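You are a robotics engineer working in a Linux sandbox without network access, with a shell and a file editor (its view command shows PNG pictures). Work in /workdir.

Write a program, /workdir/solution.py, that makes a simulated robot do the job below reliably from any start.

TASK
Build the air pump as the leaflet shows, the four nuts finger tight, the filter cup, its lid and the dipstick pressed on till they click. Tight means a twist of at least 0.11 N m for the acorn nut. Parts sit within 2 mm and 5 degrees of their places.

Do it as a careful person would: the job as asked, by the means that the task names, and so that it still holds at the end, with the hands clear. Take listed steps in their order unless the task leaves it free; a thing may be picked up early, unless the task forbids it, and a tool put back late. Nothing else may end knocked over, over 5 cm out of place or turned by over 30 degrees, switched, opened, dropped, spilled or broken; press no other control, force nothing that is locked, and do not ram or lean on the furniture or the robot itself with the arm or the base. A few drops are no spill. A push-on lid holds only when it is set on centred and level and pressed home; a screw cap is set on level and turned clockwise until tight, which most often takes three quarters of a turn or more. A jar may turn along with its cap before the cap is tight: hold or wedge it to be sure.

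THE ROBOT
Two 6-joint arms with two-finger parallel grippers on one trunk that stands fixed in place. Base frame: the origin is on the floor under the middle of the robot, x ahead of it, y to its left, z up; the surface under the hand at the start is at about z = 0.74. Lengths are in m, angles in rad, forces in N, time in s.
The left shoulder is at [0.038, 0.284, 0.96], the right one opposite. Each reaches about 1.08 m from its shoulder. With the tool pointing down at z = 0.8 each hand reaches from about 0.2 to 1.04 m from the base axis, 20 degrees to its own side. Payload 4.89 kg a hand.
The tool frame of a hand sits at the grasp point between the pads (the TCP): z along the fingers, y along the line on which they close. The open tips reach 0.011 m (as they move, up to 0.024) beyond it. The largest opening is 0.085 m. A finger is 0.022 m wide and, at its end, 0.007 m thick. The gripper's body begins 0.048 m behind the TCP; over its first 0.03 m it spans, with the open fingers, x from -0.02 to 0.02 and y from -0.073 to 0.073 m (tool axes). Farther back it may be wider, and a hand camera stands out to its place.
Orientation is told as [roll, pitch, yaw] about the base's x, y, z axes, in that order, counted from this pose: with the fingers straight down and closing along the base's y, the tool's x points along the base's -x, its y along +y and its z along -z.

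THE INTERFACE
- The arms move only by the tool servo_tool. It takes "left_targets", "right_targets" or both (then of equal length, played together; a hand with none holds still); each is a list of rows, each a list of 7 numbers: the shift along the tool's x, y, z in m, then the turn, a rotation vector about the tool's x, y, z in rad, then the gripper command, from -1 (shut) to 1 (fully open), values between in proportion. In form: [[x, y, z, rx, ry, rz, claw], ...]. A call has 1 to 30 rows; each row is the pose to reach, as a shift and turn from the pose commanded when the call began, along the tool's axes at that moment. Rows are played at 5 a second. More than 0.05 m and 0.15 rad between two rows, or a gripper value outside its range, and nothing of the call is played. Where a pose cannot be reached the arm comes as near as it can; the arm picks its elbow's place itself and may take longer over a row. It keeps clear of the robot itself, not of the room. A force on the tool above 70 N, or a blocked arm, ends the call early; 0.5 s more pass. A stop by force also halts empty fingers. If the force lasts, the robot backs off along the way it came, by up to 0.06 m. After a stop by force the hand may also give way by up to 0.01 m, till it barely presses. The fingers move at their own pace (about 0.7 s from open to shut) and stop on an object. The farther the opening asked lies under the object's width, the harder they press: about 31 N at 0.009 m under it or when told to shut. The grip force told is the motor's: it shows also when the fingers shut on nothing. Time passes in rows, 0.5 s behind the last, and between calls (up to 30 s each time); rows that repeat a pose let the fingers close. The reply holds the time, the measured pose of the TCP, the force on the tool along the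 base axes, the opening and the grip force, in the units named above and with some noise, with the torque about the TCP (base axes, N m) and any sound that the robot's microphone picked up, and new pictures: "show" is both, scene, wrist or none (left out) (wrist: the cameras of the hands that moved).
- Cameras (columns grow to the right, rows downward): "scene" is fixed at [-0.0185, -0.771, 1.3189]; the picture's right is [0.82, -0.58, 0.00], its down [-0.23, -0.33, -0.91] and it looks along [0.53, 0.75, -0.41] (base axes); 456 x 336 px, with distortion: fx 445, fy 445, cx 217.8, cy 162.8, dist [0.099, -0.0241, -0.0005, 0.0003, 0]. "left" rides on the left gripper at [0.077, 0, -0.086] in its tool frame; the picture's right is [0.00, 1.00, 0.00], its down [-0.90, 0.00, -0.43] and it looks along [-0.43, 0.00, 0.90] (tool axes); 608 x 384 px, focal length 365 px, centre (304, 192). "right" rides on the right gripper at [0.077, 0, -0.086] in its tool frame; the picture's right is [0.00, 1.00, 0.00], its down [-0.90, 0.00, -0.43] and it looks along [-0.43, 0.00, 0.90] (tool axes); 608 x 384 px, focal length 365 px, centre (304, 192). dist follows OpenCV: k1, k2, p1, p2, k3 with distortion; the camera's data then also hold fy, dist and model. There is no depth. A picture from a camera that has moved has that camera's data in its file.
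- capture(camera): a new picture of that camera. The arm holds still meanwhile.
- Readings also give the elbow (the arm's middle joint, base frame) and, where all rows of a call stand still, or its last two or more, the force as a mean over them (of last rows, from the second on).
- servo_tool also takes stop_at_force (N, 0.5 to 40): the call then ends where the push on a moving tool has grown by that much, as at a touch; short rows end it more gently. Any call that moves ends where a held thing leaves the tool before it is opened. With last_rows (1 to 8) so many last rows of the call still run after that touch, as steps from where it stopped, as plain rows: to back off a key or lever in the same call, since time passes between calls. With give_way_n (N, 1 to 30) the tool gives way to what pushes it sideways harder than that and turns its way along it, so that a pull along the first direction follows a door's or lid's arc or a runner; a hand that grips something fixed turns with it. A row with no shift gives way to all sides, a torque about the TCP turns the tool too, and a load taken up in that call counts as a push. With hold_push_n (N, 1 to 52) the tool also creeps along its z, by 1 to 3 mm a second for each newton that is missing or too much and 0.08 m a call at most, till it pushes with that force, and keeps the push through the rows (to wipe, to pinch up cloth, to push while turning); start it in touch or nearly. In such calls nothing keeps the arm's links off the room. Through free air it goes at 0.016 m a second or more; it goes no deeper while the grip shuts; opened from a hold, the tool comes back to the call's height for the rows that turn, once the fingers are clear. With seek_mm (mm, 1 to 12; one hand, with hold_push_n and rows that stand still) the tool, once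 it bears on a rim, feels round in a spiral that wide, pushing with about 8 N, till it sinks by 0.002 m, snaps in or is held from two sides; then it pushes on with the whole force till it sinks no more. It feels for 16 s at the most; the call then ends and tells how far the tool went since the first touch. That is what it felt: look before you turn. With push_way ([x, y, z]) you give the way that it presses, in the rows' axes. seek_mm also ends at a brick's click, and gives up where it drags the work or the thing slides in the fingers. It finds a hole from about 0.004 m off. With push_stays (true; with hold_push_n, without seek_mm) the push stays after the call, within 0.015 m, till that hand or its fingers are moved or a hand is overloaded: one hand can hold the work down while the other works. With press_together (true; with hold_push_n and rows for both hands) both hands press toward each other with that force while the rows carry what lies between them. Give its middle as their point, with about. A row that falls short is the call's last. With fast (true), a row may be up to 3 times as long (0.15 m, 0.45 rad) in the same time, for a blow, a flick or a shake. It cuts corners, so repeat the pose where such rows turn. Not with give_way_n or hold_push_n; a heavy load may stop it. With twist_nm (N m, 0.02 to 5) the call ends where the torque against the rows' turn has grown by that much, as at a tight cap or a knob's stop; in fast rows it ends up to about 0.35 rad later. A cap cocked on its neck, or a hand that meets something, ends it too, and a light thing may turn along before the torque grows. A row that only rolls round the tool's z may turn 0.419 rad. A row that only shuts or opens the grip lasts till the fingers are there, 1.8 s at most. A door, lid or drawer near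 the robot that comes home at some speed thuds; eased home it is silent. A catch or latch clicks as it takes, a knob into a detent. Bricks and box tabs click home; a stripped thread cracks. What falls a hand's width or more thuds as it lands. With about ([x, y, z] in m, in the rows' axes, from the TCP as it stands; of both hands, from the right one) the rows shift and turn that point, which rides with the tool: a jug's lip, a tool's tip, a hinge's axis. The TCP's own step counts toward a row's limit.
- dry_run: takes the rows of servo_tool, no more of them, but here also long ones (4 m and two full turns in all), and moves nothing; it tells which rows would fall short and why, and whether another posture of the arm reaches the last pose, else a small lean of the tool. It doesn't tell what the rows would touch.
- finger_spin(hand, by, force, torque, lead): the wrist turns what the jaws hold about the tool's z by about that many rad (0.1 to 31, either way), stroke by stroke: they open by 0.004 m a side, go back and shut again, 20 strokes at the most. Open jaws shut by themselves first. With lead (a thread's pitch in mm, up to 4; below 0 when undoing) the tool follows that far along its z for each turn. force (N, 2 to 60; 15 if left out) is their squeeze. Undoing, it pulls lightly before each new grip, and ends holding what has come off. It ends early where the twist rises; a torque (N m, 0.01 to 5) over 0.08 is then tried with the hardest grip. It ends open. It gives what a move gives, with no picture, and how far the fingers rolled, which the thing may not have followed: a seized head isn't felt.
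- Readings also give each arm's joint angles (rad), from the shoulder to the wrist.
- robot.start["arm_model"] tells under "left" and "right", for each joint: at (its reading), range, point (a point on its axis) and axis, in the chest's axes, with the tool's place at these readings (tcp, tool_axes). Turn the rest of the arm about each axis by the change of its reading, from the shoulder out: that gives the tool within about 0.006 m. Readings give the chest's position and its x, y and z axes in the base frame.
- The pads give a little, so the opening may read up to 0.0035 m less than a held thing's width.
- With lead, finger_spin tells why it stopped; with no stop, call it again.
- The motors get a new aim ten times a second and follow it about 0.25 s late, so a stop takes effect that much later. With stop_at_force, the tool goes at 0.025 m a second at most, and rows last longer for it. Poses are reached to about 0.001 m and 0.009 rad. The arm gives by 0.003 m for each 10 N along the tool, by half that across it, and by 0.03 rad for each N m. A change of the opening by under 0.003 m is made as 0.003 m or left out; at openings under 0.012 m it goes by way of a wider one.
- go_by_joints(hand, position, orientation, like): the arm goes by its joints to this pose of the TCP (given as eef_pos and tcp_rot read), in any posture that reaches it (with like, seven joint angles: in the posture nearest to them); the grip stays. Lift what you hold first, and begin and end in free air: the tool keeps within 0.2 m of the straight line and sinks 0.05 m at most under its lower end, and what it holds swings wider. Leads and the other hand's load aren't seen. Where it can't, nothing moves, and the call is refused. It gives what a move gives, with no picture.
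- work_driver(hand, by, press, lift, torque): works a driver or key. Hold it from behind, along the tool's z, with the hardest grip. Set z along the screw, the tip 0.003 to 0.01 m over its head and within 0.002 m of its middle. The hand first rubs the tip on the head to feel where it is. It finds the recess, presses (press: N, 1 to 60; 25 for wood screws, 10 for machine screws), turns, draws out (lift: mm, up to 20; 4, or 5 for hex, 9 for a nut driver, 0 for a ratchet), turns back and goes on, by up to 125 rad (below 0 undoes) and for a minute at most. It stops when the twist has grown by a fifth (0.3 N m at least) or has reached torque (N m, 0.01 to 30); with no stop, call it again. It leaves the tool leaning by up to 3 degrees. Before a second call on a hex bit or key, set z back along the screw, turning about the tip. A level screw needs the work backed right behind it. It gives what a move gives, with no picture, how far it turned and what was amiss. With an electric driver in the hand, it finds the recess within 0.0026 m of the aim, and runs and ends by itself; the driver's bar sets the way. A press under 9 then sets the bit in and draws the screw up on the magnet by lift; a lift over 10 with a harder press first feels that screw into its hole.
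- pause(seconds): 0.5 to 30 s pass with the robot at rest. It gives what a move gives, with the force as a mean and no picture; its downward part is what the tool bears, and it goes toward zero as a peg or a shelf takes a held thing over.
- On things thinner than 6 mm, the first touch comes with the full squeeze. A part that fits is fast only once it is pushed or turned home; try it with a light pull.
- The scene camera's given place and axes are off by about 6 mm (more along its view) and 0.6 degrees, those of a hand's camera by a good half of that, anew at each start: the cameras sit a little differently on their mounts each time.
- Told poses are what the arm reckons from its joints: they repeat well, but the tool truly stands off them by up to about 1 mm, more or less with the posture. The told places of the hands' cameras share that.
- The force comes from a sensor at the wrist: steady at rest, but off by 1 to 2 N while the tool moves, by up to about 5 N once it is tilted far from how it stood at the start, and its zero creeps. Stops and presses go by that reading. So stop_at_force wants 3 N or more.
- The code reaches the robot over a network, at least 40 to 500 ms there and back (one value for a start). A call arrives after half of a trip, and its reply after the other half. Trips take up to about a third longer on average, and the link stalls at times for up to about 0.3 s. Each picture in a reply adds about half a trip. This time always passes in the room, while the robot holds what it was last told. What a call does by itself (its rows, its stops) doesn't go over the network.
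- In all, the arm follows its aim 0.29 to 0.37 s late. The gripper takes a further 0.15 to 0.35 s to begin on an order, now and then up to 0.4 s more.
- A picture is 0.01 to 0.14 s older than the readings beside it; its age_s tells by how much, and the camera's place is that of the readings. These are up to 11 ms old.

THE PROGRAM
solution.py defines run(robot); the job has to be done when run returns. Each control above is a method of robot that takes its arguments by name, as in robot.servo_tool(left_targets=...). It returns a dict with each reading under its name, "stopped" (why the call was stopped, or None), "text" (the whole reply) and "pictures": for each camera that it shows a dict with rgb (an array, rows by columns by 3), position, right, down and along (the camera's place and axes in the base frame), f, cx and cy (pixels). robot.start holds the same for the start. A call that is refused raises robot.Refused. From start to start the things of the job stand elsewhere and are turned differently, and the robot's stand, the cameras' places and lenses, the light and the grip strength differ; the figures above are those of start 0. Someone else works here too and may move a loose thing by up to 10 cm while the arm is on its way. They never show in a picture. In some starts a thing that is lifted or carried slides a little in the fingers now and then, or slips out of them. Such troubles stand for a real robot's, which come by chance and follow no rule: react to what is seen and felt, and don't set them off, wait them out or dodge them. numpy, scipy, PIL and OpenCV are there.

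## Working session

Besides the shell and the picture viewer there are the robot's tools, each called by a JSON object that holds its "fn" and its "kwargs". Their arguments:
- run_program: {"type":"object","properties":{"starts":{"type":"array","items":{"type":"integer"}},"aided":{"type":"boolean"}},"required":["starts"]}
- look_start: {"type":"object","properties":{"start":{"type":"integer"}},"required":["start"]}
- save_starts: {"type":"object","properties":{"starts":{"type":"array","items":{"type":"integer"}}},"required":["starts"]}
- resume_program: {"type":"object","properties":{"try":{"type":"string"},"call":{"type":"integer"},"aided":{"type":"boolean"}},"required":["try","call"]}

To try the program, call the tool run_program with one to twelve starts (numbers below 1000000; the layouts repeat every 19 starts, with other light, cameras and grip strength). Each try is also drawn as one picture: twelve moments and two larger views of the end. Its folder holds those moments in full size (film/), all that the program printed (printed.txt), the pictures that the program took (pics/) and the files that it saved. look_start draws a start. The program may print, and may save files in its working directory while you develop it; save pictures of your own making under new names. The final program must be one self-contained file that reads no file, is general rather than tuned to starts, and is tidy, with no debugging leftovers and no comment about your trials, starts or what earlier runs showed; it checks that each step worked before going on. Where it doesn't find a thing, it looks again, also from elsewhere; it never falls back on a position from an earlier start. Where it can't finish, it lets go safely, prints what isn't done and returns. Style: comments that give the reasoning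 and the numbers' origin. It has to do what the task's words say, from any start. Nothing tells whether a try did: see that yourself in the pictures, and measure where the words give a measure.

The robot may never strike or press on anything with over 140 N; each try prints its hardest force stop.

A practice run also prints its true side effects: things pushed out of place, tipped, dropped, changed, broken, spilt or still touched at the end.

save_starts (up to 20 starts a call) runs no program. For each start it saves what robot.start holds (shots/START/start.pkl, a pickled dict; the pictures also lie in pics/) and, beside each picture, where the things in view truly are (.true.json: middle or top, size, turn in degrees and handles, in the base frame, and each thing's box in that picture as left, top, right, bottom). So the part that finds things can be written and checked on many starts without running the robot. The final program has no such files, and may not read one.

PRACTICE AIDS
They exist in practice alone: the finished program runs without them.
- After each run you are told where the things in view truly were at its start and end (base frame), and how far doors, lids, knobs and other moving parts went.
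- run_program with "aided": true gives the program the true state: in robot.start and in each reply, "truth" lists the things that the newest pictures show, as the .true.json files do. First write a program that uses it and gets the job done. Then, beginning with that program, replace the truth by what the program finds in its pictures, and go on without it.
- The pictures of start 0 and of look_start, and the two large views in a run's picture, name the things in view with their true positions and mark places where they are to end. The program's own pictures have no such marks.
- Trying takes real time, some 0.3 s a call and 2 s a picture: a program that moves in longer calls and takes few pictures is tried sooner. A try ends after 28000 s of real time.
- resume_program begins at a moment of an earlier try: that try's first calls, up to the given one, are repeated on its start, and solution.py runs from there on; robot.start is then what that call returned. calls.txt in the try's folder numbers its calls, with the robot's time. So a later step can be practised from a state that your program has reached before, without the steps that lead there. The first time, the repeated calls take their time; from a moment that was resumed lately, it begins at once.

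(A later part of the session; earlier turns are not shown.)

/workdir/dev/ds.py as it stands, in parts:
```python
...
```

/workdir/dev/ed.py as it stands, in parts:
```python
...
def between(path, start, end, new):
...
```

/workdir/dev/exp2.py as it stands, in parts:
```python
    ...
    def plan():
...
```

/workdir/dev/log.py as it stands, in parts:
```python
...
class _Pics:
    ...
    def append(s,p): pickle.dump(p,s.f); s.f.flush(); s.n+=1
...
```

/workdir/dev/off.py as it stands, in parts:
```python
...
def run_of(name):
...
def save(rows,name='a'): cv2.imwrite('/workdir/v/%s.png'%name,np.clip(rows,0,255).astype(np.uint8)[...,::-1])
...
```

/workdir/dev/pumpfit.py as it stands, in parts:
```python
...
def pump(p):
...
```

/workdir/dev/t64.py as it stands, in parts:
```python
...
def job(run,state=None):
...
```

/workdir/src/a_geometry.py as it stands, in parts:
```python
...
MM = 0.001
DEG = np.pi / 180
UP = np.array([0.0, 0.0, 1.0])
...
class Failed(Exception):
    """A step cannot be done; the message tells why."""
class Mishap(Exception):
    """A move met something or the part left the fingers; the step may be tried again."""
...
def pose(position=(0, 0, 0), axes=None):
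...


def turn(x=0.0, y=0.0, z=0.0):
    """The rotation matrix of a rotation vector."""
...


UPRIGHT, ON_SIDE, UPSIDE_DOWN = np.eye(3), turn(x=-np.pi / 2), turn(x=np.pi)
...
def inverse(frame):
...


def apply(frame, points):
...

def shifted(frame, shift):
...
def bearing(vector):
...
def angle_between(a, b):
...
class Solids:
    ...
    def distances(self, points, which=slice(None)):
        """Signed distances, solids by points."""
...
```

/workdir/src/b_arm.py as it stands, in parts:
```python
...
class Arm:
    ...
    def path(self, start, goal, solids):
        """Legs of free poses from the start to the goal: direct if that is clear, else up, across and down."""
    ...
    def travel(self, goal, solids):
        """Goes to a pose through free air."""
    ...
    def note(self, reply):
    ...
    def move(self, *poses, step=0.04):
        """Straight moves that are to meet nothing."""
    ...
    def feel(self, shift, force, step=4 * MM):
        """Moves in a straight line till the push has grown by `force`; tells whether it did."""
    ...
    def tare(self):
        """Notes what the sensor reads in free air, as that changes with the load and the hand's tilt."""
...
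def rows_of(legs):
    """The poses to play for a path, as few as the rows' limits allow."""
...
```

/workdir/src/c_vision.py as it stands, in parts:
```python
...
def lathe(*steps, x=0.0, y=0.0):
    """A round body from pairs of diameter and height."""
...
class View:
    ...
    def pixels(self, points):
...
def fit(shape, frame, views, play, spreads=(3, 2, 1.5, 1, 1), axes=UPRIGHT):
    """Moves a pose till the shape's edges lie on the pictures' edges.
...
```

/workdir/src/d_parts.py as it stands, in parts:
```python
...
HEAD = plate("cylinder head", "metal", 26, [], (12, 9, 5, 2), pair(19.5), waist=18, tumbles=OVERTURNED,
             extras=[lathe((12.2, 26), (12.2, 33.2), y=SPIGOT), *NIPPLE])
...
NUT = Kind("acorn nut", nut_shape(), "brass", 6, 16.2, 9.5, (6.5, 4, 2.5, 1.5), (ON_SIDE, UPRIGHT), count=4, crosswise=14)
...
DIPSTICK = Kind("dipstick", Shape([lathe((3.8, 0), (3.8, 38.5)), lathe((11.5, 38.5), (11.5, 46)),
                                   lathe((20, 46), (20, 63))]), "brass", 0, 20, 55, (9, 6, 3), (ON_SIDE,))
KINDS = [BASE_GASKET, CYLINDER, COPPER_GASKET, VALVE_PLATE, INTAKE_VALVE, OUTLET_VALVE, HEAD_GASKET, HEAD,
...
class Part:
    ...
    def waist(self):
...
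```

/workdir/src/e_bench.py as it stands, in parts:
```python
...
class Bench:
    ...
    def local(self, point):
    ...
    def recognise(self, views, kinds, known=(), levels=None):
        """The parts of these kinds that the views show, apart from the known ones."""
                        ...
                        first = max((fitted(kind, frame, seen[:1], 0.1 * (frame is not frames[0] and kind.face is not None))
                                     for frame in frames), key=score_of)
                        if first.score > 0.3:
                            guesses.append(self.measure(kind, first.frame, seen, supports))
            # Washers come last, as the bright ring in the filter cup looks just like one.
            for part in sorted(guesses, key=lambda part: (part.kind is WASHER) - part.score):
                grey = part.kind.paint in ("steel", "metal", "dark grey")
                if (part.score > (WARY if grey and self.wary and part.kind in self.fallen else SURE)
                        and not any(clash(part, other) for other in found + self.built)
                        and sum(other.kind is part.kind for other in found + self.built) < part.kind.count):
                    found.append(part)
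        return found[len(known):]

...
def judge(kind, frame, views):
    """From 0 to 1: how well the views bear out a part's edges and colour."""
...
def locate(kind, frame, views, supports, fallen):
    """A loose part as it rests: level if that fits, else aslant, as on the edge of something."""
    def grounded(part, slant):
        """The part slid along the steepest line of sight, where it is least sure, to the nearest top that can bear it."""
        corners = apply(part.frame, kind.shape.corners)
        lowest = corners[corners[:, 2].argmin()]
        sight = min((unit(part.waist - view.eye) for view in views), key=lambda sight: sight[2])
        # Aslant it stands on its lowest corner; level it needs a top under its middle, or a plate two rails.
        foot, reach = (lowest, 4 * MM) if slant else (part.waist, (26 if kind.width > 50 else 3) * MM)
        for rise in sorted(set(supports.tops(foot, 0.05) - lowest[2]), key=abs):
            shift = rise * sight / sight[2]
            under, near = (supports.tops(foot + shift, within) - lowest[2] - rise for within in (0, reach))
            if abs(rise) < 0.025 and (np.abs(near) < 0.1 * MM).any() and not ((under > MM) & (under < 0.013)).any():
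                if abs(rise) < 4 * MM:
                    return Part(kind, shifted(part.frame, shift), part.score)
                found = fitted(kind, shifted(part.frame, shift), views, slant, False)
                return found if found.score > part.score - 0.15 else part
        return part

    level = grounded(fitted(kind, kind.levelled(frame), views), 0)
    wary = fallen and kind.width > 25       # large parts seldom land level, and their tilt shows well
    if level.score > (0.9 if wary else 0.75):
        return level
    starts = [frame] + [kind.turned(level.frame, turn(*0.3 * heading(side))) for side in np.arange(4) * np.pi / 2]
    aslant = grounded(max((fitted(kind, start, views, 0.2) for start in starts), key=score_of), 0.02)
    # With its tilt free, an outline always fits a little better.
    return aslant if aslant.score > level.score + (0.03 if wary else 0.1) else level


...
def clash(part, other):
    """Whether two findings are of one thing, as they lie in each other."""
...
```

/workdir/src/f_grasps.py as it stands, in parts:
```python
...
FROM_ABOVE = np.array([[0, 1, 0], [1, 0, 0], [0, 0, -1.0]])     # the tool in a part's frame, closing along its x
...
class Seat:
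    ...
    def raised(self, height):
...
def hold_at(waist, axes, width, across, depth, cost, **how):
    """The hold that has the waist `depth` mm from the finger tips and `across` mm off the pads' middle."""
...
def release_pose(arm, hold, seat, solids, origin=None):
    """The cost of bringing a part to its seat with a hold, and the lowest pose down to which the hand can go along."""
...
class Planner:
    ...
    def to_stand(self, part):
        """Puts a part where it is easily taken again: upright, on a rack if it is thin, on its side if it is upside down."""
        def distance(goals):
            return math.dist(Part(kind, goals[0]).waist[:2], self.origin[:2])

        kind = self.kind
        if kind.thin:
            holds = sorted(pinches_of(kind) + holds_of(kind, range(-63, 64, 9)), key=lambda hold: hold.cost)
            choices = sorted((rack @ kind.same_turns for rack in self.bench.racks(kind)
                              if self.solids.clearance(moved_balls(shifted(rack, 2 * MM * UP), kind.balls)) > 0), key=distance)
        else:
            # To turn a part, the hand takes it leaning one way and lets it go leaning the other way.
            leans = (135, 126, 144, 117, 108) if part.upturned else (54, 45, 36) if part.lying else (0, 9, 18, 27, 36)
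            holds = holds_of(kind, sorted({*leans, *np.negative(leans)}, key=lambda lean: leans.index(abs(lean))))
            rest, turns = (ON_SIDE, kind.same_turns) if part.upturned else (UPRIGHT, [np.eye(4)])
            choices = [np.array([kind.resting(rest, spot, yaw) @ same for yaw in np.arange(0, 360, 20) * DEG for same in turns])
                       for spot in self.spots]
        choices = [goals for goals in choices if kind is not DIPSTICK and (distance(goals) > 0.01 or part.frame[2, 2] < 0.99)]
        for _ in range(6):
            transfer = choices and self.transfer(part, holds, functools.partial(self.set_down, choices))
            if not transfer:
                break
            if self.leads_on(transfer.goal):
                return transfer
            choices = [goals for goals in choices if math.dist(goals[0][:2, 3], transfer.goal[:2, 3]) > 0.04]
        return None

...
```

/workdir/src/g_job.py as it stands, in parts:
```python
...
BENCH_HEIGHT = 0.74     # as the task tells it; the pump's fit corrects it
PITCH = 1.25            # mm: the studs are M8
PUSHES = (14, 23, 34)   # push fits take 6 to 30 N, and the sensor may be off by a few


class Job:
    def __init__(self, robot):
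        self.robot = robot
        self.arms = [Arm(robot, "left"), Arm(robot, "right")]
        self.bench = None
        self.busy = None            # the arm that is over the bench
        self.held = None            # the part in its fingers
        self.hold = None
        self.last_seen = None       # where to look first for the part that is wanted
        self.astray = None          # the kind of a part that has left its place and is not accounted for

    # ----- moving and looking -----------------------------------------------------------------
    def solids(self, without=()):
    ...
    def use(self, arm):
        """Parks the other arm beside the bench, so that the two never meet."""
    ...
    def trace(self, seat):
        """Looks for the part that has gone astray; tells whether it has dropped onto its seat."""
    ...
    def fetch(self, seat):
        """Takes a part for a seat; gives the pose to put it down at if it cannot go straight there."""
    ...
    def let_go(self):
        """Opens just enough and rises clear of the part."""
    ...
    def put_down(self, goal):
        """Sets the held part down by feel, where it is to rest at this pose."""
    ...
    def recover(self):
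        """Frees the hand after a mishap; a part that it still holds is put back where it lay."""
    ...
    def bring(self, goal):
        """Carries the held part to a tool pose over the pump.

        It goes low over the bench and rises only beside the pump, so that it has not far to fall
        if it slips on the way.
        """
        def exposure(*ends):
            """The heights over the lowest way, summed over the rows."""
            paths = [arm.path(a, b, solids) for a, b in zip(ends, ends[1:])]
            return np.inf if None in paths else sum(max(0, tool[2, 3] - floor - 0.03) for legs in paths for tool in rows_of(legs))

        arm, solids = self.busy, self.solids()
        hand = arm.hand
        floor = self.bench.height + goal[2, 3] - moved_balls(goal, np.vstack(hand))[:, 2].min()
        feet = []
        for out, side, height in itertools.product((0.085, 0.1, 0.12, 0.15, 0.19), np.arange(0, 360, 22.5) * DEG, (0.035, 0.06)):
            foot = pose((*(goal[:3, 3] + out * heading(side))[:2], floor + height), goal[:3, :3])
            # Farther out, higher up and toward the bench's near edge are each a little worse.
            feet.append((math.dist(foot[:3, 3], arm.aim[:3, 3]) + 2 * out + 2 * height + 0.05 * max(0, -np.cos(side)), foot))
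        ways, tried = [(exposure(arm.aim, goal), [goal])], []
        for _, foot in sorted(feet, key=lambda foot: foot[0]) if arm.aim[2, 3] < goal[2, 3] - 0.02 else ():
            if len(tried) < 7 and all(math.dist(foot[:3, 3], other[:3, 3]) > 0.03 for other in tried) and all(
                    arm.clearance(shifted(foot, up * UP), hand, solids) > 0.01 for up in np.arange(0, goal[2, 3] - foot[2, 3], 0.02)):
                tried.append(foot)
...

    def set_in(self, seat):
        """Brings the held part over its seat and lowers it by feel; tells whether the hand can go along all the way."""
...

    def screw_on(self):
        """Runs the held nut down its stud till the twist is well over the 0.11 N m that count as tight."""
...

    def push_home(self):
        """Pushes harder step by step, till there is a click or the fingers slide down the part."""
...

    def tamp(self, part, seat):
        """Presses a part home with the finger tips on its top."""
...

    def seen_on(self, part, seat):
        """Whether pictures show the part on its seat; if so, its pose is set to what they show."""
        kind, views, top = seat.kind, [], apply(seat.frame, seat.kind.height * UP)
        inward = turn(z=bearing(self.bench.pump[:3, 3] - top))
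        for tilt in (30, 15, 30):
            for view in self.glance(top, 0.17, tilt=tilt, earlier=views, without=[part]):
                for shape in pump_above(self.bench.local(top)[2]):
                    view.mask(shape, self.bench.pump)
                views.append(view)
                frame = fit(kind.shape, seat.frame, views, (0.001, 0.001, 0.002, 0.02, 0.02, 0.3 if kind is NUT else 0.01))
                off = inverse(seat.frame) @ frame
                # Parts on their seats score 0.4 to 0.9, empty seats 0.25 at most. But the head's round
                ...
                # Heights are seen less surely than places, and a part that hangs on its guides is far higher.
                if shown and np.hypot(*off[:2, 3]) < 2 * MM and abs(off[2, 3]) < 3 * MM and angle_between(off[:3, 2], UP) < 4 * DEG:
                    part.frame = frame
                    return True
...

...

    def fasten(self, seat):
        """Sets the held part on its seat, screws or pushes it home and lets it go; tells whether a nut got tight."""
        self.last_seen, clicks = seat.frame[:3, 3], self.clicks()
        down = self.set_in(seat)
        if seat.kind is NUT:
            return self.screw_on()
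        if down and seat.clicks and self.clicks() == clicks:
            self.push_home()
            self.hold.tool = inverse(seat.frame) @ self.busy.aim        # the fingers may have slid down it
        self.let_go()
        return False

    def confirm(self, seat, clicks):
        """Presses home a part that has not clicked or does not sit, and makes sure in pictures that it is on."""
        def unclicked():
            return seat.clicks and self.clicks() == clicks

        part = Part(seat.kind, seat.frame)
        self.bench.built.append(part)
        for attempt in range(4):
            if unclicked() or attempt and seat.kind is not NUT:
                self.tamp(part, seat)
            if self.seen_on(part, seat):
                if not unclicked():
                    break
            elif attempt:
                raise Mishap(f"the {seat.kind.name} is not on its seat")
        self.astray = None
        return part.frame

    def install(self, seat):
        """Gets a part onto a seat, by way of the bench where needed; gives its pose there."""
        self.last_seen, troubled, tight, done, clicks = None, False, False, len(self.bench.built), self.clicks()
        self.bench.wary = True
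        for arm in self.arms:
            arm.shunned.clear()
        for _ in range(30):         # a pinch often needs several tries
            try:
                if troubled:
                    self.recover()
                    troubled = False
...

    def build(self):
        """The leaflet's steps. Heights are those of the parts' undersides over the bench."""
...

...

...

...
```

```bash
cd /workdir; cat src/b_arm.py
```

```text
# ---------------------------------------------------------------------------------------------
# The arms
# ---------------------------------------------------------------------------------------------
OPEN = 0.085
# Link lengths of robot.start["arm_model"]: upper arm, forearm, the wrist's side offset, the link
# between the wrist joints, and from the last of them to the TCP.
UPPER_ARM, FOREARM, WRIST_OFFSET, WRIST_LINK, TOOL_LENGTH = 0.425, 0.392, 0.134, 0.1, 0.242
GIVE = 0.0003       # m a newton by which the arm yields along the tool; half of that across it
# The joint ranges, less a margin that also keeps the elbow and the wrist from lying straight.
# Where they are narrower still, dry_run tells that the arm would meet itself or the trunk beyond them.
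JOINT_RANGES = [(-2.0, 1.02), (-0.6, 1.9), (0.2, 2.76), (-1.1, 3.95), (0.3, 2.52), (-3.02, 3.02)]
# The hand camera's nominal place in the tool frame; its columns are right, down and along.
CAMERA_MOUNT = pose((0.0768, 0, -0.0866), turn(y=-25.45 * DEG) @ turn(z=90 * DEG))


def tip_reach(gap):
    """How far the finger tips stand beyond the TCP: each swings on a link 57.5 mm long."""
    return np.sqrt(0.0575 ** 2 - (gap / 2 - 0.0057) ** 2) - 0.033


@functools.lru_cache(maxsize=64)
def gripper_balls(gap):
    """The hand in the tool frame, in groups. The radii are the safety margins."""
    g, tip = gap / MM / 2, tip_reach(gap) / MM
    finger = np.vstack([box_balls((-11, 11), (g, g + 7.5), (tip - 38, tip), 7.6, 0.3),
                        box_balls((-8, 8), (g + 14, g + 14), (tip - 38, tip - 7), 8, 1)])
    links = np.vstack([box_balls((-19, 19), (g, g + 22), (tip - 42, tip - 42), 13, 3),
                       box_balls((-19, 19), (g + 33, g + 33), (tip - 52, tip - 52), 10, 4),
                       box_balls((-19, 19), (47 + 0.6 * g,) * 2, (-60, -60), 10, 5),
                       box_balls((-19, 19), (60 + 0.25 * g,) * 2, (-95, -75), 10, 5)])
    inner = [rod_balls(np.array([x, 12.7, -77]) * MM, np.array([x, g + 7, tip - 44]) * MM, 6.5 * MM, 7)[2:]
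             for x in (-14, 0, 14)]
    links, mirror = np.vstack([links, *inner]), np.array([1, -1, 1, 1])
    body = np.vstack([box_balls((-20, 20), (-40, 40), (-85, -63), 14, 6),
                      box_balls((-54, -35), (-18, 18), (-119, -84), 12, 7),     # the box opposite the camera
                      box_balls((66, 98), (-22, 22), (-114, -84), 12, 7),       # the camera
                      rod_balls((0.04, 0, -0.125), (0.07, 0, -0.11), 0.02, 3),  # its bracket
                      rod_balls((0, 0, -0.12), (0, 0, -0.26), 0.047, 7)])
    return [np.vstack([finger, finger * mirror]), np.vstack([links, links * mirror]), body]


class Arm:
    """One arm: its kinematics, its commanded pose and its moves."""

    def __init__(self, robot, name):
        self.robot, self.name = robot, name
        self.side = 1 if name == "left" else -1
        # The left arm is the right one's mirror image, so one set of formulas serves both.
        self.mirror = np.diag([1.0, -self.side, 1.0, 1.0])
        shoulder = np.add(robot.start["chest position"], robot.start["arm_model"][name]["point"][0])
        self.shoulder = apply(self.mirror, shoulder)
        self.reply = robot.start
        self.offset = np.zeros(3)      # added to its readings, so that both arms agree on the pump's place
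        self.mount = CAMERA_MOUNT
        self.aim = self.measured
        self.opening = self.gap
        self.sureness = 0              # free moves since the commanded pose was last unknown
        self.load = None               # balls round the held part, in the tool frame
        self.unloaded = np.zeros(3)
        self.bound_for = self.aim      # the goal of its last travel
        self.shunned = []              # goals that led to a mishap
        self.clicks = 0                # how many were heard in its moves

    def reading(self, what):
        return self.reply[f"{self.name}_{what}"]

    @property
    def measured(self):
        axes = Rotation.from_euler("xyz", self.reading("tcp_rot")).as_matrix() @ DOWNWARD
        return pose(self.offset + self.reading("eef_pos"), axes)

    @property
    def gap(self):
        return self.reading("finger_gap")

    @property
    def hand(self):
        """Groups of balls round the hand and what it holds."""
        return gripper_balls(self.opening) + ([] if self.load is None else [self.load])

    def joints(self, tool, margin=0.0):
        """The six joint angles for a tool pose, elbow up, or None where it is out of reach."""
        tool = self.mirror @ tool @ self.mirror
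        wrist = tool[:3, 3] - TOOL_LENGTH * tool[:3, 2] - self.shoulder
        radius = math.hypot(wrist[0], wrist[1])
        if radius < WRIST_OFFSET + 0.08:
            return None
        pan = bearing(wrist) - math.asin(WRIST_OFFSET / radius)
        out, across = (np.array([heading(pan), heading(pan + np.pi / 2)]) @ tool[:3, :3]).tolist()
        pitch = math.atan2(-out[2], -tool[2, 2])
        link = [math.cos(pitch) * out[axis] - math.sin(pitch) * tool[2, axis] for axis in (0, 1)]
        far = math.sqrt(radius ** 2 - WRIST_OFFSET ** 2) - WRIST_LINK * math.cos(pitch)
        high = wrist[2] + WRIST_LINK * math.sin(pitch)
        bend = (far ** 2 + high ** 2 - UPPER_ARM ** 2 - FOREARM ** 2) / (2 * UPPER_ARM * FOREARM)
        if abs(bend) >= 1:
            return None
        elbow = math.acos(bend)
        lift = math.atan2(far, high) - math.atan2(FOREARM * math.sin(elbow), UPPER_ARM + FOREARM * bend)
        angles = (pan, lift, elbow, lift + elbow - pitch, math.acos(max(-1, min(1, across[2]))),
                  math.atan2(link[1], -link[0]))
        inside = all(low + margin < angle < high - margin for angle, (low, high) in zip(angles, JOINT_RANGES))
        return np.array(angles) if inside else None

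    def forward(self, angles):
        """The tool pose at these joint angles, and balls round the forearm and the wrist."""
        pan, lift, elbow, tilt, swing, roll = angles
        out, across = heading(pan), heading(pan + np.pi / 2)

        def limb(angle):
            return math.sin(angle) * out + math.cos(angle) * UP

        pitch = lift + elbow - tilt
        link = limb(pitch + np.pi / 2)
        z = math.cos(swing) * across - math.sin(swing) * limb(pitch)
        third = -math.cos(swing) * limb(pitch) - math.sin(swing) * across
        x, y = -math.cos(roll) * link - math.sin(roll) * third, math.sin(roll) * link - math.cos(roll) * third
        bend = self.shoulder + UPPER_ARM * limb(lift)
        end = bend + FOREARM * limb(lift + elbow)
        first = end + WRIST_OFFSET * across
        second = first + WRIST_LINK * link
        tool = pose(second + TOOL_LENGTH * z, np.array([x, y, z]).T)
        # The housing at the forearm's end stands out by 7 cm from the joint's axis.
        balls = np.vstack([rod_balls(bend, end, 0.06, 8), rod_balls(end - 0.015 * across, end + 0.015 * across, 0.076, 2),
                           rod_balls(end + 0.06 * across, first, 0.06, 3), rod_balls(first - 0.02 * link, second, 0.055, 4)])
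        return self.mirror @ tool @ self.mirror, moved_balls(self.mirror, balls)

    def clearance(self, tool, hand, solids):
        """The least gap of the hand (groups of balls) and the arm to the solids; -1 if out of reach."""
        angles = self.joints(tool)
        if angles is None:
            return -1.0
        links = self.forward(angles)[1]
        # The hand must not fold back onto its own forearm either.
        body = apply(tool, [(0, 0, 0), (0, 0, -0.08), (0.08, 0, -0.1)])
        least = 1.0 if np.linalg.norm(body[:, None] - links[:10, :3], axis=2).min() > 0.12 else -1.0
        for balls in [moved_balls(tool, group) for group in hand] + [links]:
            least = min(least, solids.clearance(balls))
            if least < -0.01:
                break
        return least

    def strain(self, tool, start=None):
        """How awkward a pose is: 0 with a level wrist and a well bent elbow.

        It is more where things went wrong before, and after a long roll from the joint angles `start`.
        """
        angles = self.joints(tool, 0.08)     # the margin leaves room for small moves from there
        if angles is None:
            return np.inf
        pan, lift, elbow, tilt, swing, roll = angles.tolist()
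        tried = sum(math.dist(tool[:3, 3], other[:3, 3]) < 0.08 and np.linalg.norm(tool - other) < 0.6
                    for other in self.shunned)
        if tried > 2:
            return np.inf
        return ((lift + elbow - tilt) ** 2 + 0.5 * (swing - np.pi / 2) ** 2 + 0.03 * roll ** 2
                + 2 * max(0.0, 0.8 - elbow, pan - 0.7) + max(0.0, elbow - 2.4) + 4 * tried
                + (0 if start is None else 0.25 * abs(roll - start[5])))

    def escape(self, end, height, hand, solids):
        """The corners of a free way up to a height: upright, along the fingers, with a step aside or slanting off."""
        def free(a, b):
            return all(self.clearance(tool, hand, solids) > least for tool in line(a, b, 0.018)[1:])

        rise = height - end[2, 3]
        if rise < MM:
            return [end]
        least = min(0.003, self.clearance(end, hand, solids) - 0.002)
        ways = [UP, -end[:3, 2] / max(0.4, -end[2, 2])]
        sides = [heading(side) for side in np.arange(8) * np.pi / 4]
        for first in [min(rise, 0.03) * way for way in ways] + [0.005 * UP + 0.035 * side for side in sides]:
            bend = shifted(end, first)
            for second in ways + [UP + 0.4 * side for side in sides] if free(end, bend) else ():
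                top = shifted(bend, max(0, rise - first[2]) * second)
                if self.clearance(top, hand, solids) > 0.01 and free(bend, top):
                    return [end, bend, top]
        return None

    def path(self, start, goal, solids):
        """Legs of free poses from the start to the goal: direct if that is clear, else up, across and down."""
        def room(tool):
            return self.clearance(tool, hand, solids)

        def across(a, b):
            """A way by the joints. It keeps 12 mm off, but near its ends it may be as tight as they are."""
            first, last = self.joints(a), self.joints(b)
            length = max(np.abs(last - first) * (0.67, 0.5, 0.4, 0.25, 0.25, 0.17)) + 1e-6      # m a rad of each joint
            ends, gone = [(end[:3, 3], room(end) - 0.002) for end in (a, b)], 0.0
            while gone < length:
                tool = self.forward(first + (last - first) * gone / length)[0]
                gap = room(tool)
                if gap < min(0.012, *(least + 0.1 * math.dist(tool[:3, 3], end) for end, least in ends)):
                    return None
                gone += max(0.003, min(gap, 0.025))     # so that not even a stud can pass unseen
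            return [self.forward(angles)[0] for angles in np.linspace(first, last, int(length / 0.02) + 2)]

        if self.joints(start) is None or self.joints(goal) is None:
            return None
        hand, (low, high) = self.hand, sorted((start[2, 3], goal[2, 3]))
        heights = [low + rise for rise in (0, 0.04, 0.08, 0.13) if low + rise < high - 0.01]
        heights += [high + rise for rise in (0, 0.015, 0.03, 0.05, 0.08, 0.13, 0.18, 0.24, 0.3, 0.36) if high + rise < low + 0.4]
        for height in heights or [high]:
            up = self.escape(start, height, hand, solids)
            down = up and self.escape(goal, height, hand, solids)
            over = down and across(up[-1], down[-1])
            if over:
                return [up, over, down[::-1]]
        return None

    def travel(self, goal, solids):
        """Goes to a pose through free air."""
        self.bound_for = goal
        legs = self.path(self.aim, goal, solids)
        if legs is None:
            # Between two awkward postures the way leads by an easy one, high over the bench.
            easy = pose((0.55, 0.25 * self.side, 1.1), DOWNWARD)
            halves = self.path(self.aim, easy, solids), self.path(easy, goal, solids)
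            if None in halves:
                self.shunned += [goal] * 2
                raise Mishap(f"the {self.name} hand has no free way")
            legs = halves[0] + halves[1]
        self.move(*rows_of(legs))

    def retreat(self):
        """Rises by 4 cm; where the arm cannot, it goes back to where its last travel ended."""
        above = shifted(self.aim, 0.04 * UP)
        if self.joints(above) is not None:
            self.move(above)
        elif math.dist(self.aim[:3, 3], self.bound_for[:3, 3]) < 0.1:
            self.move(self.bound_for)

    def play(self, poses, **options):
        """Plays up to 30 poses as one call and keeps track of the commanded pose."""
        back = inverse(self.aim)
        claw = float(np.clip(2 * self.opening / OPEN - 1, -1, 1))
        rows = [[*map(float, (back @ tool)[:3, 3]), *map(float, rotation_vector((back @ tool)[:3, :3])), claw]
                for tool in poses]
        self.note(self.robot.servo_tool(**{self.name + "_targets": rows}, **options))
        if not self.reply["stopped"]:
            self.aim = poses[-1]
            return False
        # After a stop the commanded pose lies on the rows' line, as far along as the tool got.
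        passed = [tool for a, b in zip([self.aim] + poses, poses) for tool in line(a, b, 0.2 * MM, 0.002)]
        here = self.measured
        self.aim = min(passed, key=lambda tool: np.linalg.norm(tool[:3, 3] - here[:3, 3])
                       + 0.01 * np.linalg.norm(tool[:3, :3] - here[:3, :3]))
        return True

    def note(self, reply):
        self.reply = reply
        self.clicks += any(sound in str(reply.get("heard")) for sound in ("snap", "click"))

    def move(self, *poses, step=0.04):
        """Straight moves that are to meet nothing."""
        rows = [tool for a, b in zip((self.aim,) + poses, poses) for tool in line(a, b, step)[1:]]
        # Twenty rows turn by less than half a turn, past which a rotation vector would flip.
        for first in range(0, len(rows), 20):
            if self.play(rows[first:first + 20]):
                self.sureness = 0
                raise Mishap(f"the {self.name} hand was stopped: {self.reply['stopped']}")
        arrived = len(line(self.aim, self.measured, 0.01, 0.06)) == 2
        self.anchor()
        if not arrived:
            raise Mishap(f"the {self.name} hand fell short")

    def anchor(self):
        """Ties the commanded pose to the readings; for free air only, where the arm is not bent.

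        The arm comes to rest on a grid of about 1 mm and 9 mrad, so one reading is a poor guess of
        the commanded pose. The readings are averaged, the more the longer nothing has upset it.
        """
        error = inverse(self.aim) @ self.measured
        if np.linalg.norm(error[:3, 3]) > 2.5 * MM or np.linalg.norm(rotation_vector(error[:3, :3])) > 0.02:
            self.sureness = 0
        self.sureness += 1
        self.aim = self.aim @ pose(error[:3, 3] * max(0.25, 1 / self.sureness),
                                   turn(*rotation_vector(error[:3, :3]) * max(0.1, 1 / self.sureness)))

    def settle(self, goal, within=0.5 * MM):
        """Goes to a pose close by, and tries up to three times for the nearest point of the grid."""
        self.move(goal)
        for _ in range(3):
            error = goal[:3, 3] - self.measured[:3, 3]
            if np.hypot(*error[:2]) < within and abs(error[2]) < 2 * within:
                break
            self.play([shifted(self.aim, 0.8 * error)])

    def feel(self, shift, force, step=4 * MM):
        """Moves in a straight line till the push has grown by `force`; tells whether it did."""
        rows = line(self.aim, shifted(self.aim, shift), step)[1:]
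        return any(self.play(rows[first:first + 30], stop_at_force=force) for first in range(0, len(rows), 30))

    def grip(self, opening):
        self.opening = float(np.clip(opening, 0, OPEN))
        self.play([self.aim])

    def force(self):
        """The force on the tool at rest."""
        self.play([self.aim] * 2)
        return np.array(self.reading("mean force"))

    def tare(self):
        """Notes what the sensor reads in free air, as that changes with the load and the hand's tilt."""
        self.unloaded = self.force()

    def ease(self, least=2.5):
        """Takes back a push of at least so many newtons, so that the hand does not spring when it lets go."""
        for _ in range(4):
            push = self.force() - self.unloaded
            if np.linalg.norm(push) < least:
                break
            along = self.aim[:3, 2]
            self.play([shifted(self.aim, 0.5 * GIVE * (push + (push @ along) * along))])
        # The arm is no longer bent, so it stands where it is told to.
        self.aim, self.sureness = pose(self.measured[:3, 3], self.aim[:3, :3]), 0

    def press(self, force, **options):
        """Pushes straight down with a force; the push stays till it is eased."""
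        aim = self.aim
        self.play([aim] * 6, hold_push_n=force, push_way=[float(part) for part in -aim[2, :3]], **options)
        self.aim = aim

    def picture(self):
        """A view from the hand's camera, once the arm has come to rest."""
        self.play([self.aim] * 2, show="wrist")
        return HandView(self.reply["pictures"][self.name], self.measured[:3, 3], self.gap, self.mount)

    def rebase(self, shift):
        self.offset = self.offset + shift
        self.aim = shifted(self.aim, shift)


def line(a, b, step, swing=0.14):
    """Poses from a to b, both included, no more than `step` and `swing` apart."""
    shift, rotation = b[:3, 3] - a[:3, 3], rotation_vector(a[:3, :3].T @ b[:3, :3])
    count = max(1, int(np.ceil(max(np.linalg.norm(shift) / step, np.linalg.norm(rotation) / swing))))
    return [pose(a[:3, 3] + share * shift, a[:3, :3] @ turn(*share * rotation))
            for share in np.linspace(0, 1, count + 1)]


def rows_of(legs):
    """The poses to play for a path, as few as the rows' limits allow."""
    corners = []
    for leg in legs:
        corners.append(leg[0])      # the lagging arm would cut the corner, so it is given a row's time here
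        for before, tool in zip(leg, leg[1:]):
            if len(line(corners[-1], tool, 0.04)) > 2 and before is not corners[-1]:
                corners.append(before)
        corners += leg[1:][-1:]
    return [tool for a, b in zip(corners, corners[1:]) for tool in line(a, b, 0.04)[1:]]
```

```bash
cd /workdir; grep -n "not fast" -B22 runs/031_start237/log.txt | cut -c1-190 | head -60; cat dev/chaos.py | head -70; cat dev/t64.py | head -40
```

```text
277- 1027.8 recover ok 
278- 1027.8 trace from [-119.3  -26.6   91.9]
279- 1033.1 recognise #[111] acorn nut [-119.5  -26.7    0. ] yaw2 tilt0.0 0.73 err[  70.1 -120.2    3.4] tilt90 
280- 1033.1 trace False 
281- 1033.1 choose right  straight=True cost 0.1 open 26 pick [-119.5  -26.7   27.5] side-118 lean0 place [ 19.5  31.  212.6] side-120 lean0 
282- 1037.6 update #112 [-119.1  -26.6    0. ] yaw1 tilt0.0 score 0.66 err[  70.5 -120.1    3.4] tilt90 
283- 1037.6 choose right  straight=True cost 0.1 open 26 pick [-119.1  -26.6   27.5] side-119 lean0 place [ 19.5  31.  212.6] side-120 lean0 
284- 1045.8 update #113 [-119.   -26.5    0. ] yaw1 tilt0.0 score 0.73 err[  70.6 -120.     3.5] tilt90 
285- 1046.9 settle left [-0.4 -0.2  0. ] 
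286- 1048.6 feel False by 19.9 -> [-118.9  -26.2   27.3] F[ 0.  -0.6  0. ] 
287- 1049.9 grip ask 4.0 gap 14.0 force 25 
288- 1050.8 bring at [ 19.7  31.4 234.7] side-120 lean0 [1.3s]
289- 1055.0 DROPPING acorn nut at [ 19.5  30.9 207.4] yaw0 tilt0.0 11 of 12
290- 1056.3 grip ask 26.0 gap 26.5 force 0 
291- 1058.0 grip ask 4.0 gap 0.0 force 16 
292- 1059.2 ease F[-0.5 -1.7  7.9] at [ 19.7  31.1 236.5] 
293- 1061.2 grip ask 6.0 gap 6.0 force 0 
294- 1062.3 recover ok 
295- 1062.3 trace from [ 19.7  31.1 236.5]
296- 1065.0 seen_on #114 off [0.  0.2 1.3] tilt 0.8 seat:err[-50.9 -27.5 188.5] tilt90 
297- 1065.0 trace True 
298- 1067.5 seen_on #115 off [-0.   0.2  1.4] tilt 0.8 seat:err[-50.9 -27.5 188.5] tilt90 
299: 1067.5   ! install Failed the acorn nut is on, but not fast
300: 1067.5 GAVEUP acorn nut the acorn nut is on, but not fast
# ---- practice of recoveries: lets parts fall on the way to the pump ----
_rng=np.random.default_rng()
_inst=Job.install; _todrop=[0]; _mode=[None]; _seen=set()
def _install(j,seat):
    if _mode[0] is None:
        _mode[0]=MODES.get((round((j.bench.pump[0,3]-.44)/.05),round((j.bench.pump[1,3]+.07)/.05)),'B'); L('MODE',_mode[0])
    name=seat.kind.name; drops=DROPS[_mode[0]]
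    if _mode[0]=='A' and name=='washer': raise Failed('stop')
    if name in _seen: return seat.frame
    _seen.add(name); n=drops.get(name,0); _todrop[0]=int(n)+(_rng.random()<n%1)
    try: return _inst(j,seat)
    except Failed as e:
        L('GAVEUP',name,e); print('GAVE UP',name,e)
        if name not in ('washer','acorn nut','filter lid','filter element'): raise
        try: j.recover()
        except Mishap: pass
        j.astray=None; return seat.frame
Job.install=_install
_bring=Job.bring
def _bring2(j,goal):
    if not _todrop[0]: return _bring(j,goal)
    _todrop[0]-=1; arm=j.busy; tr=Arm.travel; aim=arm.aim; rows=[]
    def fake(a,g,s):
        legs=a.path(a.aim,g,s)
        if legs is None: raise Mishap('no way')
        rows.extend(rows_of(legs)); a.aim=g
    Arm.travel=fake
    try: _bring(j,goal)
    finally: Arm.travel=tr; arm.aim=aim
    n=_rng.integers(2,len(rows)+1); arm.move(*rows[:n]); o=arm.opening
    L('DROPPING',j.held.kind.name,'at',_fr(arm.aim@inverse(j.hold.tool)),n,'of',len(rows))
    arm.grip(min(OPEN,j.hold.width+.012)); arm.grip(o)
    raise Mishap('let fall')
Job.bring=_bring2
DROPS={'A':{'finned cylinder':1,'valve plate':2,'intake valve':1.5,'outlet valve':1.5,'cylinder head':2},
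       'B':{'washer':3,'acorn nut':3,'filter cup':2,'filter element':2,'filter lid':2,'dipstick':2}}
MODES={(3,2):'A',(1,3):'A',(2,4):'A',(3,1):'A'}
from env import *
import types
K={k.name:k for k in KINDS}
def job(run,state=None):
    D=pickle.load(open('/workdir/runs/%s/bench.pkl'%run,'rb')); robot=types.SimpleNamespace(start=D['start'],Refused=KeyError)
    S=D if state is None else [s for s in pickle.load(open('/workdir/runs/%s/states.pkl'%run,'rb')) if s['name']==state[0]][state[1]]
    j=Job(robot); j.bench=Bench(D['pump']); j.bench.fittings=D['fittings']
    j.bench.board,j.bench.strip=(shifted(f[0],-4.5*MM*UP) for f in D['fittings'][:2])
    j.bench.loose=[Part(K[n],f,s) for n,f,s in S['loose']]; j.bench.built=[Part(K[n],f) for n,f in S['built']]
    for a,d in zip(j.arms,S['arms']): a.mount,a.aim,a.opening=d['mount'],d['aim'],d['opening']
    j.busy=[a for a in j.arms if a.name==S['busy']][0]; return j
if __name__=='__main__':
  for run,p,side in (('029_start198',(47.5,-214.4,35.1),135),('029_start198',(43.8,-217.5,34),105),('029_start196',(60.1,-312.2,34),90),('029_start201',(57.7,-214.9,35.1),165)):
    j=job(run,('washer',3)); a=j.arms[0]; b=j.bench
    t=pose(b.spot(*p),tool_axes(side*DEG,8*DEG)); q=a.joints(t); balls=a.forward(q)[1]; S=b.solids()
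    print(run,'pump',b.pump[:3,3],'q',q)
    d=S.distances(balls[:,:3])-balls[:,3]
    for i in range(len(balls)): print('  ',i,b.local(balls[i,:3]).round(),balls[i,:3],'gap %.0f to solid %d'%(d[:,i].min()/MM,d[:,i].argmin())) if i in(0,3,5,7,8,12,16) or d[:,i].min()<.03 else None
  print(j.robot.start['arm_model']['left'])
```

```bash
cd /workdir/dev; cat env.py | head -40; cat > t80.py <<'E'
from off import *
b,P,V=run_of('031_start237')
seat=P[114]['seat'][1]
ims=[]
for n in (114,115):
    v=V[n]
    print(n,[ (dz,round(judge(NUT,fit(NUT.shape,shifted(seat,dz*MM*UP),[v],(0.0003,0.0003,0.0003,0.01,0.01,0.3)),[v]),2)) for dz in (0,1.5,3,4.5,6,7.5)])
    u=v.pixels(apply(seat,(0,0,.01))).astype(int)
    im=v.raw.copy()
    for p in v.pixels(apply(seat,NUT.shape.corners)): cv2.circle(im,tuple(p.astype(int)),0,(255,0,0),-1)
    ims.append(cv2.resize(im[u[1]-60:u[1]+60,u[0]-60:u[0]+60],None,fx=4,fy=4,interpolation=cv2.INTER_CUBIC))
save(np.hstack(ims))
E
python3 t80.py
```

```text
import sys,glob,time,pickle; sys.path.insert(0,'/workdir/dev')
from ds import *
for _p in sorted(glob.glob('/workdir/src/*.py')): exec(compile(open(_p).read(),_p,'exec'))
np.set_printoptions(precision=2,suppress=True,linewidth=160)
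def overlay(view,items,scale=3,box=None,raw=None):
    im=np.clip(view.rgb if raw is None else raw,0,255).astype(np.uint8)
    px=[view.pixels(s.edges(view,f,2.5)[0]) for s,f in items]
    if box is None:
        a=np.vstack(px); lo=np.maximum(a.min(0)-10,0).astype(int); hi=np.minimum(a.max(0)+10,(608,384)).astype(int)
    elif box=='all': lo,hi=np.array([0,0]),np.array([608,384])
    else:
        c=np.vstack(px).mean(0); lo=np.clip(c-box/2,0,(608-box,384-box)).astype(int); hi=lo+box
    im=cv2.resize(im[lo[1]:hi[1],lo[0]:hi[0]],None,fx=scale,fy=scale,interpolation=cv2.INTER_CUBIC)
    for p in px:
        for u,v in (p-lo+0.5)*scale-0.5: cv2.circle(im,(int(round(u*8)),int(round(v*8))),8,(255,0,255),-1,cv2.LINE_AA,3)
    return im
def score(shape,sights,sig=1.0):
    a=b=0
    for v,f in sights:
        _,_,off,dis=v.match(shape,f,max(sig,1.0),3.0); a+=(dis*np.exp(-.5*(off/sig)**2)).sum(); b+=len(off)
    return a/b
def tune(build,par,sights,step,sig,keys=None):
    for k in keys or list(par):
        s=lambda d: score(build({**par,k:par[k]+d}),sights,sig)
        a,b,c=s(-step),s(0),s(step)
        d=np.clip(0.5*(c-a)/max(2*b-a-c,1e-9),-1.5,1.5)*step
        par[k]=round(par[k]+d,2)
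    return par
def views(n,pred=lambda d:True):
    cal=pickle.load(open('/workdir/dev/cal.pkl','rb')); D=ds(n); out=[]
    for d in D['data']:
        if pred(d) and (n,d['hand']) in cal:
            f,m=cal[n,d['hand']]; v=HandView(d['pic'],d['tool'][:3,3],d['gap'],m).mask_fingers(); v.hand=d['hand']; v.raw=d['pic']['rgb']; v.d=d; v.pump=f; v.n=n; v.off=f[:3,3]-D['origin']; out.append(v)
    return out
def crop(v,p,r,size=200):
    c=v.pixels(p); k=v.focal/np.linalg.norm(np.array(p)-v.eye)*r
    M=np.array([[2*k/size,0,c[0]-k],[0,2*k/size,c[1]-k]]); return cv2.warpAffine(v.raw,M,(size,size),flags=cv2.INTER_CUBIC|cv2.WARP_INVERSE_MAP)
114 [(0, 0.31), (1.5, 0.51), (3, 0.56), (4.5, 0.58), (6, 0.77), (7.5, 0.77)]
115 [(0, 0.31), (1.5, 0.51), (3, 0.57), (4.5, 0.59), (6, 0.76), (7.5, 0.76)]
```

View /workdir/v/a.png

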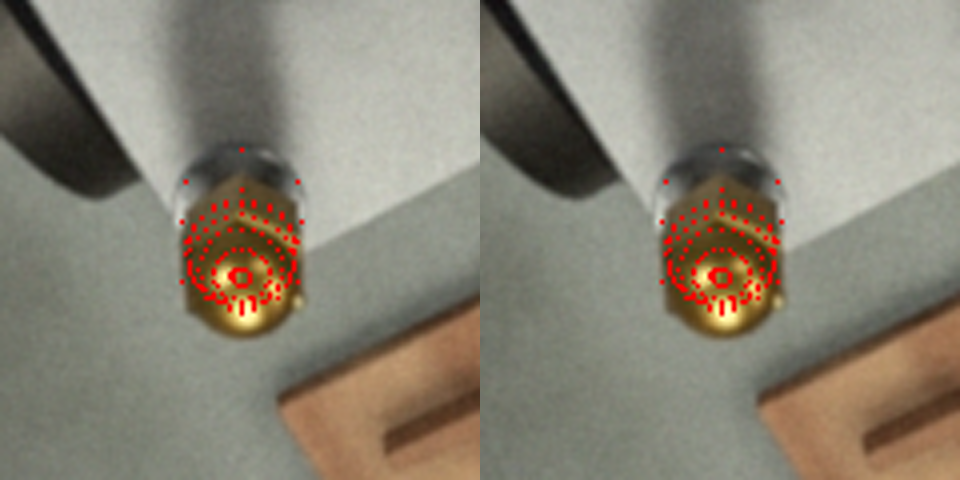

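```bash
cd /workdir; cp -r src src_bak_1720; cat > /tmp/e1.py <<'E'
import sys; sys.path.insert(0,'/workdir/dev'); from ed import *
sub('g','''PITCH = 1.25            # mm: the studs are M8
''','''PITCH = 1.25            # mm: the studs are M8
THREAD = 7.5            # mm that a nut goes down from where the thread takes it
PATIENCE = 1500         # s for one part, some twenty times what it takes if all goes well
''')
sub('g','''        self.astray = None          # the kind of a part that has left its place and is not accounted for
''','''        self.astray = None          # the kind of a part that has left its place and is not accounted for
        self.tight = False          # whether the nut in work has been run down tight
''')
between('g','    def screw_on(self):','    def push_home(self):','''    def screw_on(self, way):
        """Runs a nut `way` mm down its stud, till the twist is well over the 0.11 N m that count as tight."""
        arm = self.busy
        self.held, arm.load = None, None
        for _ in range(6):
            # Each call ends with the fingers open.
            arm.note(self.robot.finger_spin(hand=arm.name, by=20, force=20, torque=0.2, lead=PITCH))
            arm.aim, arm.opening, arm.sureness = arm.measured, arm.gap, 0
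            way -= PITCH * arm.reply["fingers rolled"] / (2 * np.pi)
            reason = str(arm.reply["stopped"])
            self.tight = "torque asked" in reason and way < 1.5     # a twist before that is not yet the washer
            if self.tight or "nothing" in reason:
                break
        arm.move(shifted(arm.aim, 0.025 * UP))

''')
between('g','    def tamp(self, part, seat):','    def seen_on(self, part, seat):','''    def hover(self, part, seat, holds, height):
        """Brings an empty hand over a part on its seat; gives the way down to the handiest of the holds, if any."""
        solids = self.solids([part])
        plans = [(*release_pose(arm, hold, seat, solids), arm, hold) for arm in self.arms for hold in holds]
        _, goal, arm, hold = min(plans, key=lambda plan: plan[0] - 0.5 * (plan[2] is self.busy))
        if goal is None:
            return None
        self.use(arm)
        arm.opening = hold.width
        over = pose(seat.raised(height)[:3, 3], goal[:3, :3]) @ hold.tool
        arm.travel(over, self.solids())
        arm.shunned.append(over)        # if this does not do it, the next try comes from another side
        arm.tare()
        return (goal @ hold.tool)[:3, 3] - over[:3, 3]

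    def tamp(self, part, seat):
        """Presses a part home with the finger tips on its top."""
        kind = seat.kind
        top = kind.shape.bodies[0 if kind is HEAD else -1][:, 2].max() * UP
        holds = [hold_at(top, turn(x=lean * DEG) @ FROM_ABOVE, seat.span, 0, -11 * abs(np.sin(lean * DEG)), 0)
                 for lean in (0, 9, -9, 18, -18, 27, -27)]
        way = self.hover(part, seat, holds, min(seat.entry, 60) + 10)
        if way is not None:
            arm, over = self.busy, self.busy.aim
            arm.feel(way - 2.5 * MM * UP, 8)
            if seat.clicks:
                self.push_home()
            arm.move(over)

    def tighten(self, part, seat):
        """Screws down a nut that is on its stud but not tight, as one that slipped right onto it."""
        # At this depth the pads have its flats wherever it is on the thread, and can follow it down.
        way = self.hover(part, seat, [hold_at(NUT.waist * MM * UP, FROM_ABOVE, 22, 0, 1, 0)], 30)
        if way is not None:
            if self.busy.feel(way, 5):
                raise Mishap("a finger met something over the nut")
            self.screw_on((part.frame - seat.frame)[2, 3] / MM - 1.5)      # its height is seen to about 1.5 mm

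''')
sub('g','''        inward = turn(z=bearing(self.bench.pump[:3, 3] - top))
''','''        inward = turn(z=bearing(self.bench.pump[:3, 3] - top))
        heights = (0, THREAD) if kind is NUT else (0,)
        spreads = (0.001, 0.001, 0.002, 0.02, 0.02, 0.3 if kind is NUT else 0.01)
''')
sub('g','''                frame = fit(kind.shape, seat.frame, views, (0.001, 0.001, 0.002, 0.02, 0.02, 0.3 if kind is NUT else 0.01))
''','''                frame = max((fit(kind.shape, seat.raised(height), views, spreads) for height in heights),
                            key=lambda frame: judge(kind, frame, views))
''')
sub('g','''                if shown and np.hypot(*off[:2, 3]) < 2 * MM and abs(off[2, 3]) < 3 * MM and angle_between(off[:3, 2], UP) < 4 * DEG:
''','''                if (shown and np.hypot(*off[:2, 3]) < 2 * MM and -3 < off[2, 3] / MM < heights[-1] + 3
                        and angle_between(off[:3, 2], UP) < 4 * DEG):
''')
between('g','    def fasten(self, seat):','    def build(self):','''    def fasten(self, seat):
        """Sets the held part on its seat, screws or pushes it home and lets it go."""
        self.last_seen, clicks = seat.frame[:3, 3], self.clicks()
        down = self.set_in(seat)
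        if seat.kind is NUT:
            self.screw_on(THREAD)
            return
        if down and seat.clicks and self.clicks() == clicks:
            self.push_home()
            self.hold.tool = inverse(seat.frame) @ self.busy.aim        # the fingers may have slid down it
        self.let_go()

    def confirm(self, seat, clicks):
        """Fastens a part that is not fast or does not sit, and gives its pose once pictures show that it is on."""
        def fast():
            return self.tight if seat.kind is NUT else not seat.clicks or self.clicks() > clicks

        part = Part(seat.kind, seat.frame)
        self.bench.built.append(part)
        for attempt in range(4):
            if seat.kind is not NUT and (attempt or not fast()):
                self.tamp(part, seat)
            if self.seen_on(part, seat):
                if fast():
                    self.astray = None
                    return part.frame
                if seat.kind is NUT:
                    self.tighten(part, seat)
            elif attempt:
                raise Mishap(f"the {seat.kind.name} is not on its seat")
        raise Failed(f"the {seat.kind.name} is on, but not fast")

    def time(self):
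        return max(arm.reply["time_s"] for arm in self.arms)

    def install(self, seat):
        """Gets a part onto a seat, by way of the bench where needed; gives its pose there."""
        self.last_seen, self.tight, self.bench.wary = None, False, True
        troubled, done, clicks, begun = False, len(self.bench.built), self.clicks(), self.time()
        for arm in self.arms:
            arm.shunned.clear()
        for _ in range(30):         # a pinch often needs several tries
            try:
                if troubled:
                    self.recover()
                    troubled = False
                if self.time() > begun + PATIENCE:
                    break
                if not (self.astray and self.trace(seat)):
                    stopover = self.fetch(seat)
                    if stopover is not None:
                        self.put_down(stopover)
                        continue
                    self.fasten(seat)
                return self.confirm(seat, clicks)
            except (Mishap, self.robot.Refused) as mishap:
                print(f"Trying again: {mishap}.")
                del self.bench.built[done:]
                troubled = True
        raise Failed(f"the {seat.kind.name} could not be fitted")

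''')
# near side
sub('g','''        It goes low over the bench and rises only beside the pump, so that it has not far to fall
        if it slips on the way.
        """
        def exposure(*ends):
            """The heights over the lowest way, summed over the rows."""
            paths = [arm.path(a, b, solids) for a, b in zip(ends, ends[1:])]
            return np.inf if None in paths else sum(max(0, tool[2, 3] - floor - 0.03) for legs in paths for tool in rows_of(legs))
''','''        It goes low over the bench and rises only beside the pump, so that it has not far to fall
        if it slips on the way. What falls on the pump's near side may bounce off the bench's edge.
        """
        def exposure(*ends):
            """The heights over the lowest way, summed over the rows; on the near side they count double."""
            paths = [arm.path(a, b, solids) for a, b in zip(ends, ends[1:])]
            return np.inf if None in paths else sum(
                max(0, tool[2, 3] - floor - 0.03) * (1 + (self.bench.local(tool[:3, 3])[0] < -30))
                for legs in paths for tool in rows_of(legs))
''')
sub('g','''            feet.append((math.dist(foot[:3, 3], arm.aim[:3, 3]) + 2 * out + 2 * height + 0.05 * max(0, -np.cos(side)), foot))
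''','''            cost = math.dist(foot[:3, 3], arm.aim[:3, 3]) + 2 * out + 2 * height + 0.12 * max(0, -np.cos(side))
            feet.append((cost, foot))
''')
sub('d','''lathe((20, 46), (20, 63))]), "brass", 0, 20, 55, (9, 6, 3), (ON_SIDE,))''','''lathe((20, 46), (20, 63))]), "brass", 0, 20, 55, (9, 6, 3), (ON_SIDE,), (UPSIDE_DOWN,))''')
sub('f','''        choices = [goals for goals in choices if kind is not DIPSTICK and (distance(goals) > 0.01 or part.frame[2, 2] < 0.99)]
''','''        if kind is DIPSTICK and not part.upturned:      # it cannot stand on its rod
            return None
        choices = [goals for goals in choices if distance(goals) > 0.01 or part.frame[2, 2] < 0.99]
''')
sub('e','''                        and not any(clash(part, other) for other in found + self.built)
''','''                        and solids.distances(part.waist[None]).min() > -1.5 * MM        # not one printed on a leaflet
                        and not any(clash(part, other) for other in found + self.built)
''')
sub('e','''    wary = fallen and kind.width > 25       # large parts seldom land level, and their tilt shows well
''','''    wary = fallen and kind.width > 50       # plates seldom land level, and their tilt shows well
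''')
E
python3 /tmp/e1.py; cd dev; cat > t81.py <<'E'
from off import *
import t64
j=t64.job('031_start233',('cylinder head',0)); b=j.bench; _,P,V=run_of('031_start233')
b.loose=[p for p in b.loose if p.kind is not HEAD]; b.fallen.add(HEAD)
d=lambda p:'%s %s yaw%.0f tilt%.0f %.2f'%(p.kind.name,b.local(p.waist).round(),bearing(p.frame[:3,0])/DEG,angle_between(p.frame[:3,2],UP)/DEG,p.score)
for n in (63,64,66,67,68,69): print(n,[d(p) for p in b.recognise([V[n]],[HEAD],b.loose)])
print([d(p) for p in b.loose if math.dist(b.local(p.waist)[:2],(-53,113))<110])
E
python3 t81.py; grep -n "DROPPING cylinder head" -A45 ../runs/031_start233/log.txt | cut -c1-200 | grep -v "grip ask\|ease\|settle" | head -60
```

```text
63 []
64 []
66 ['cylinder head [-52. 113.  31.] yaw24 tilt24 0.69']
67 []
68 []
69 []
['acorn nut [-48.  93.   7.] yaw13 tilt90 0.72']
215:  622.9 DROPPING cylinder head at [-57.3 138.4  60.1] yaw0 tilt0.0 7 of 18
220-  629.0 recover ok 
221-  629.0 trace from [-57.  135.3  85.8]
222-  666.1 recognise #[65, 66] cylinder head [-59.5 112.4  15.1] yaw24 tilt24.4 0.69 err[1.  0.6 2.2] tilt12 [3.2s]
223-  666.1 trace False [20.9s]
224-  666.1 choose left  straight=True cost 4.5 open 70 pick [-49.  113.9  38.4] side112 lean24 place [  0.    0.  183.1] side90 lean0 
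225-  675.2   ! update Mishap the cylinder head is not where it was
228-  685.2 recover ok 
229-  685.2 trace from [-52.1 113.5  31.5]
230-  961.6 trace False [111.4s]
231- 1299.0   ! find Failed no cylinder head is to be seen
232- 1299.0   ! install Failed no cylinder head is to be seen
233- 1299.0 GAVEUP cylinder head no cylinder head is to be seen
234- 1307.1 end, cpu 386 calls 472 pics 134
```

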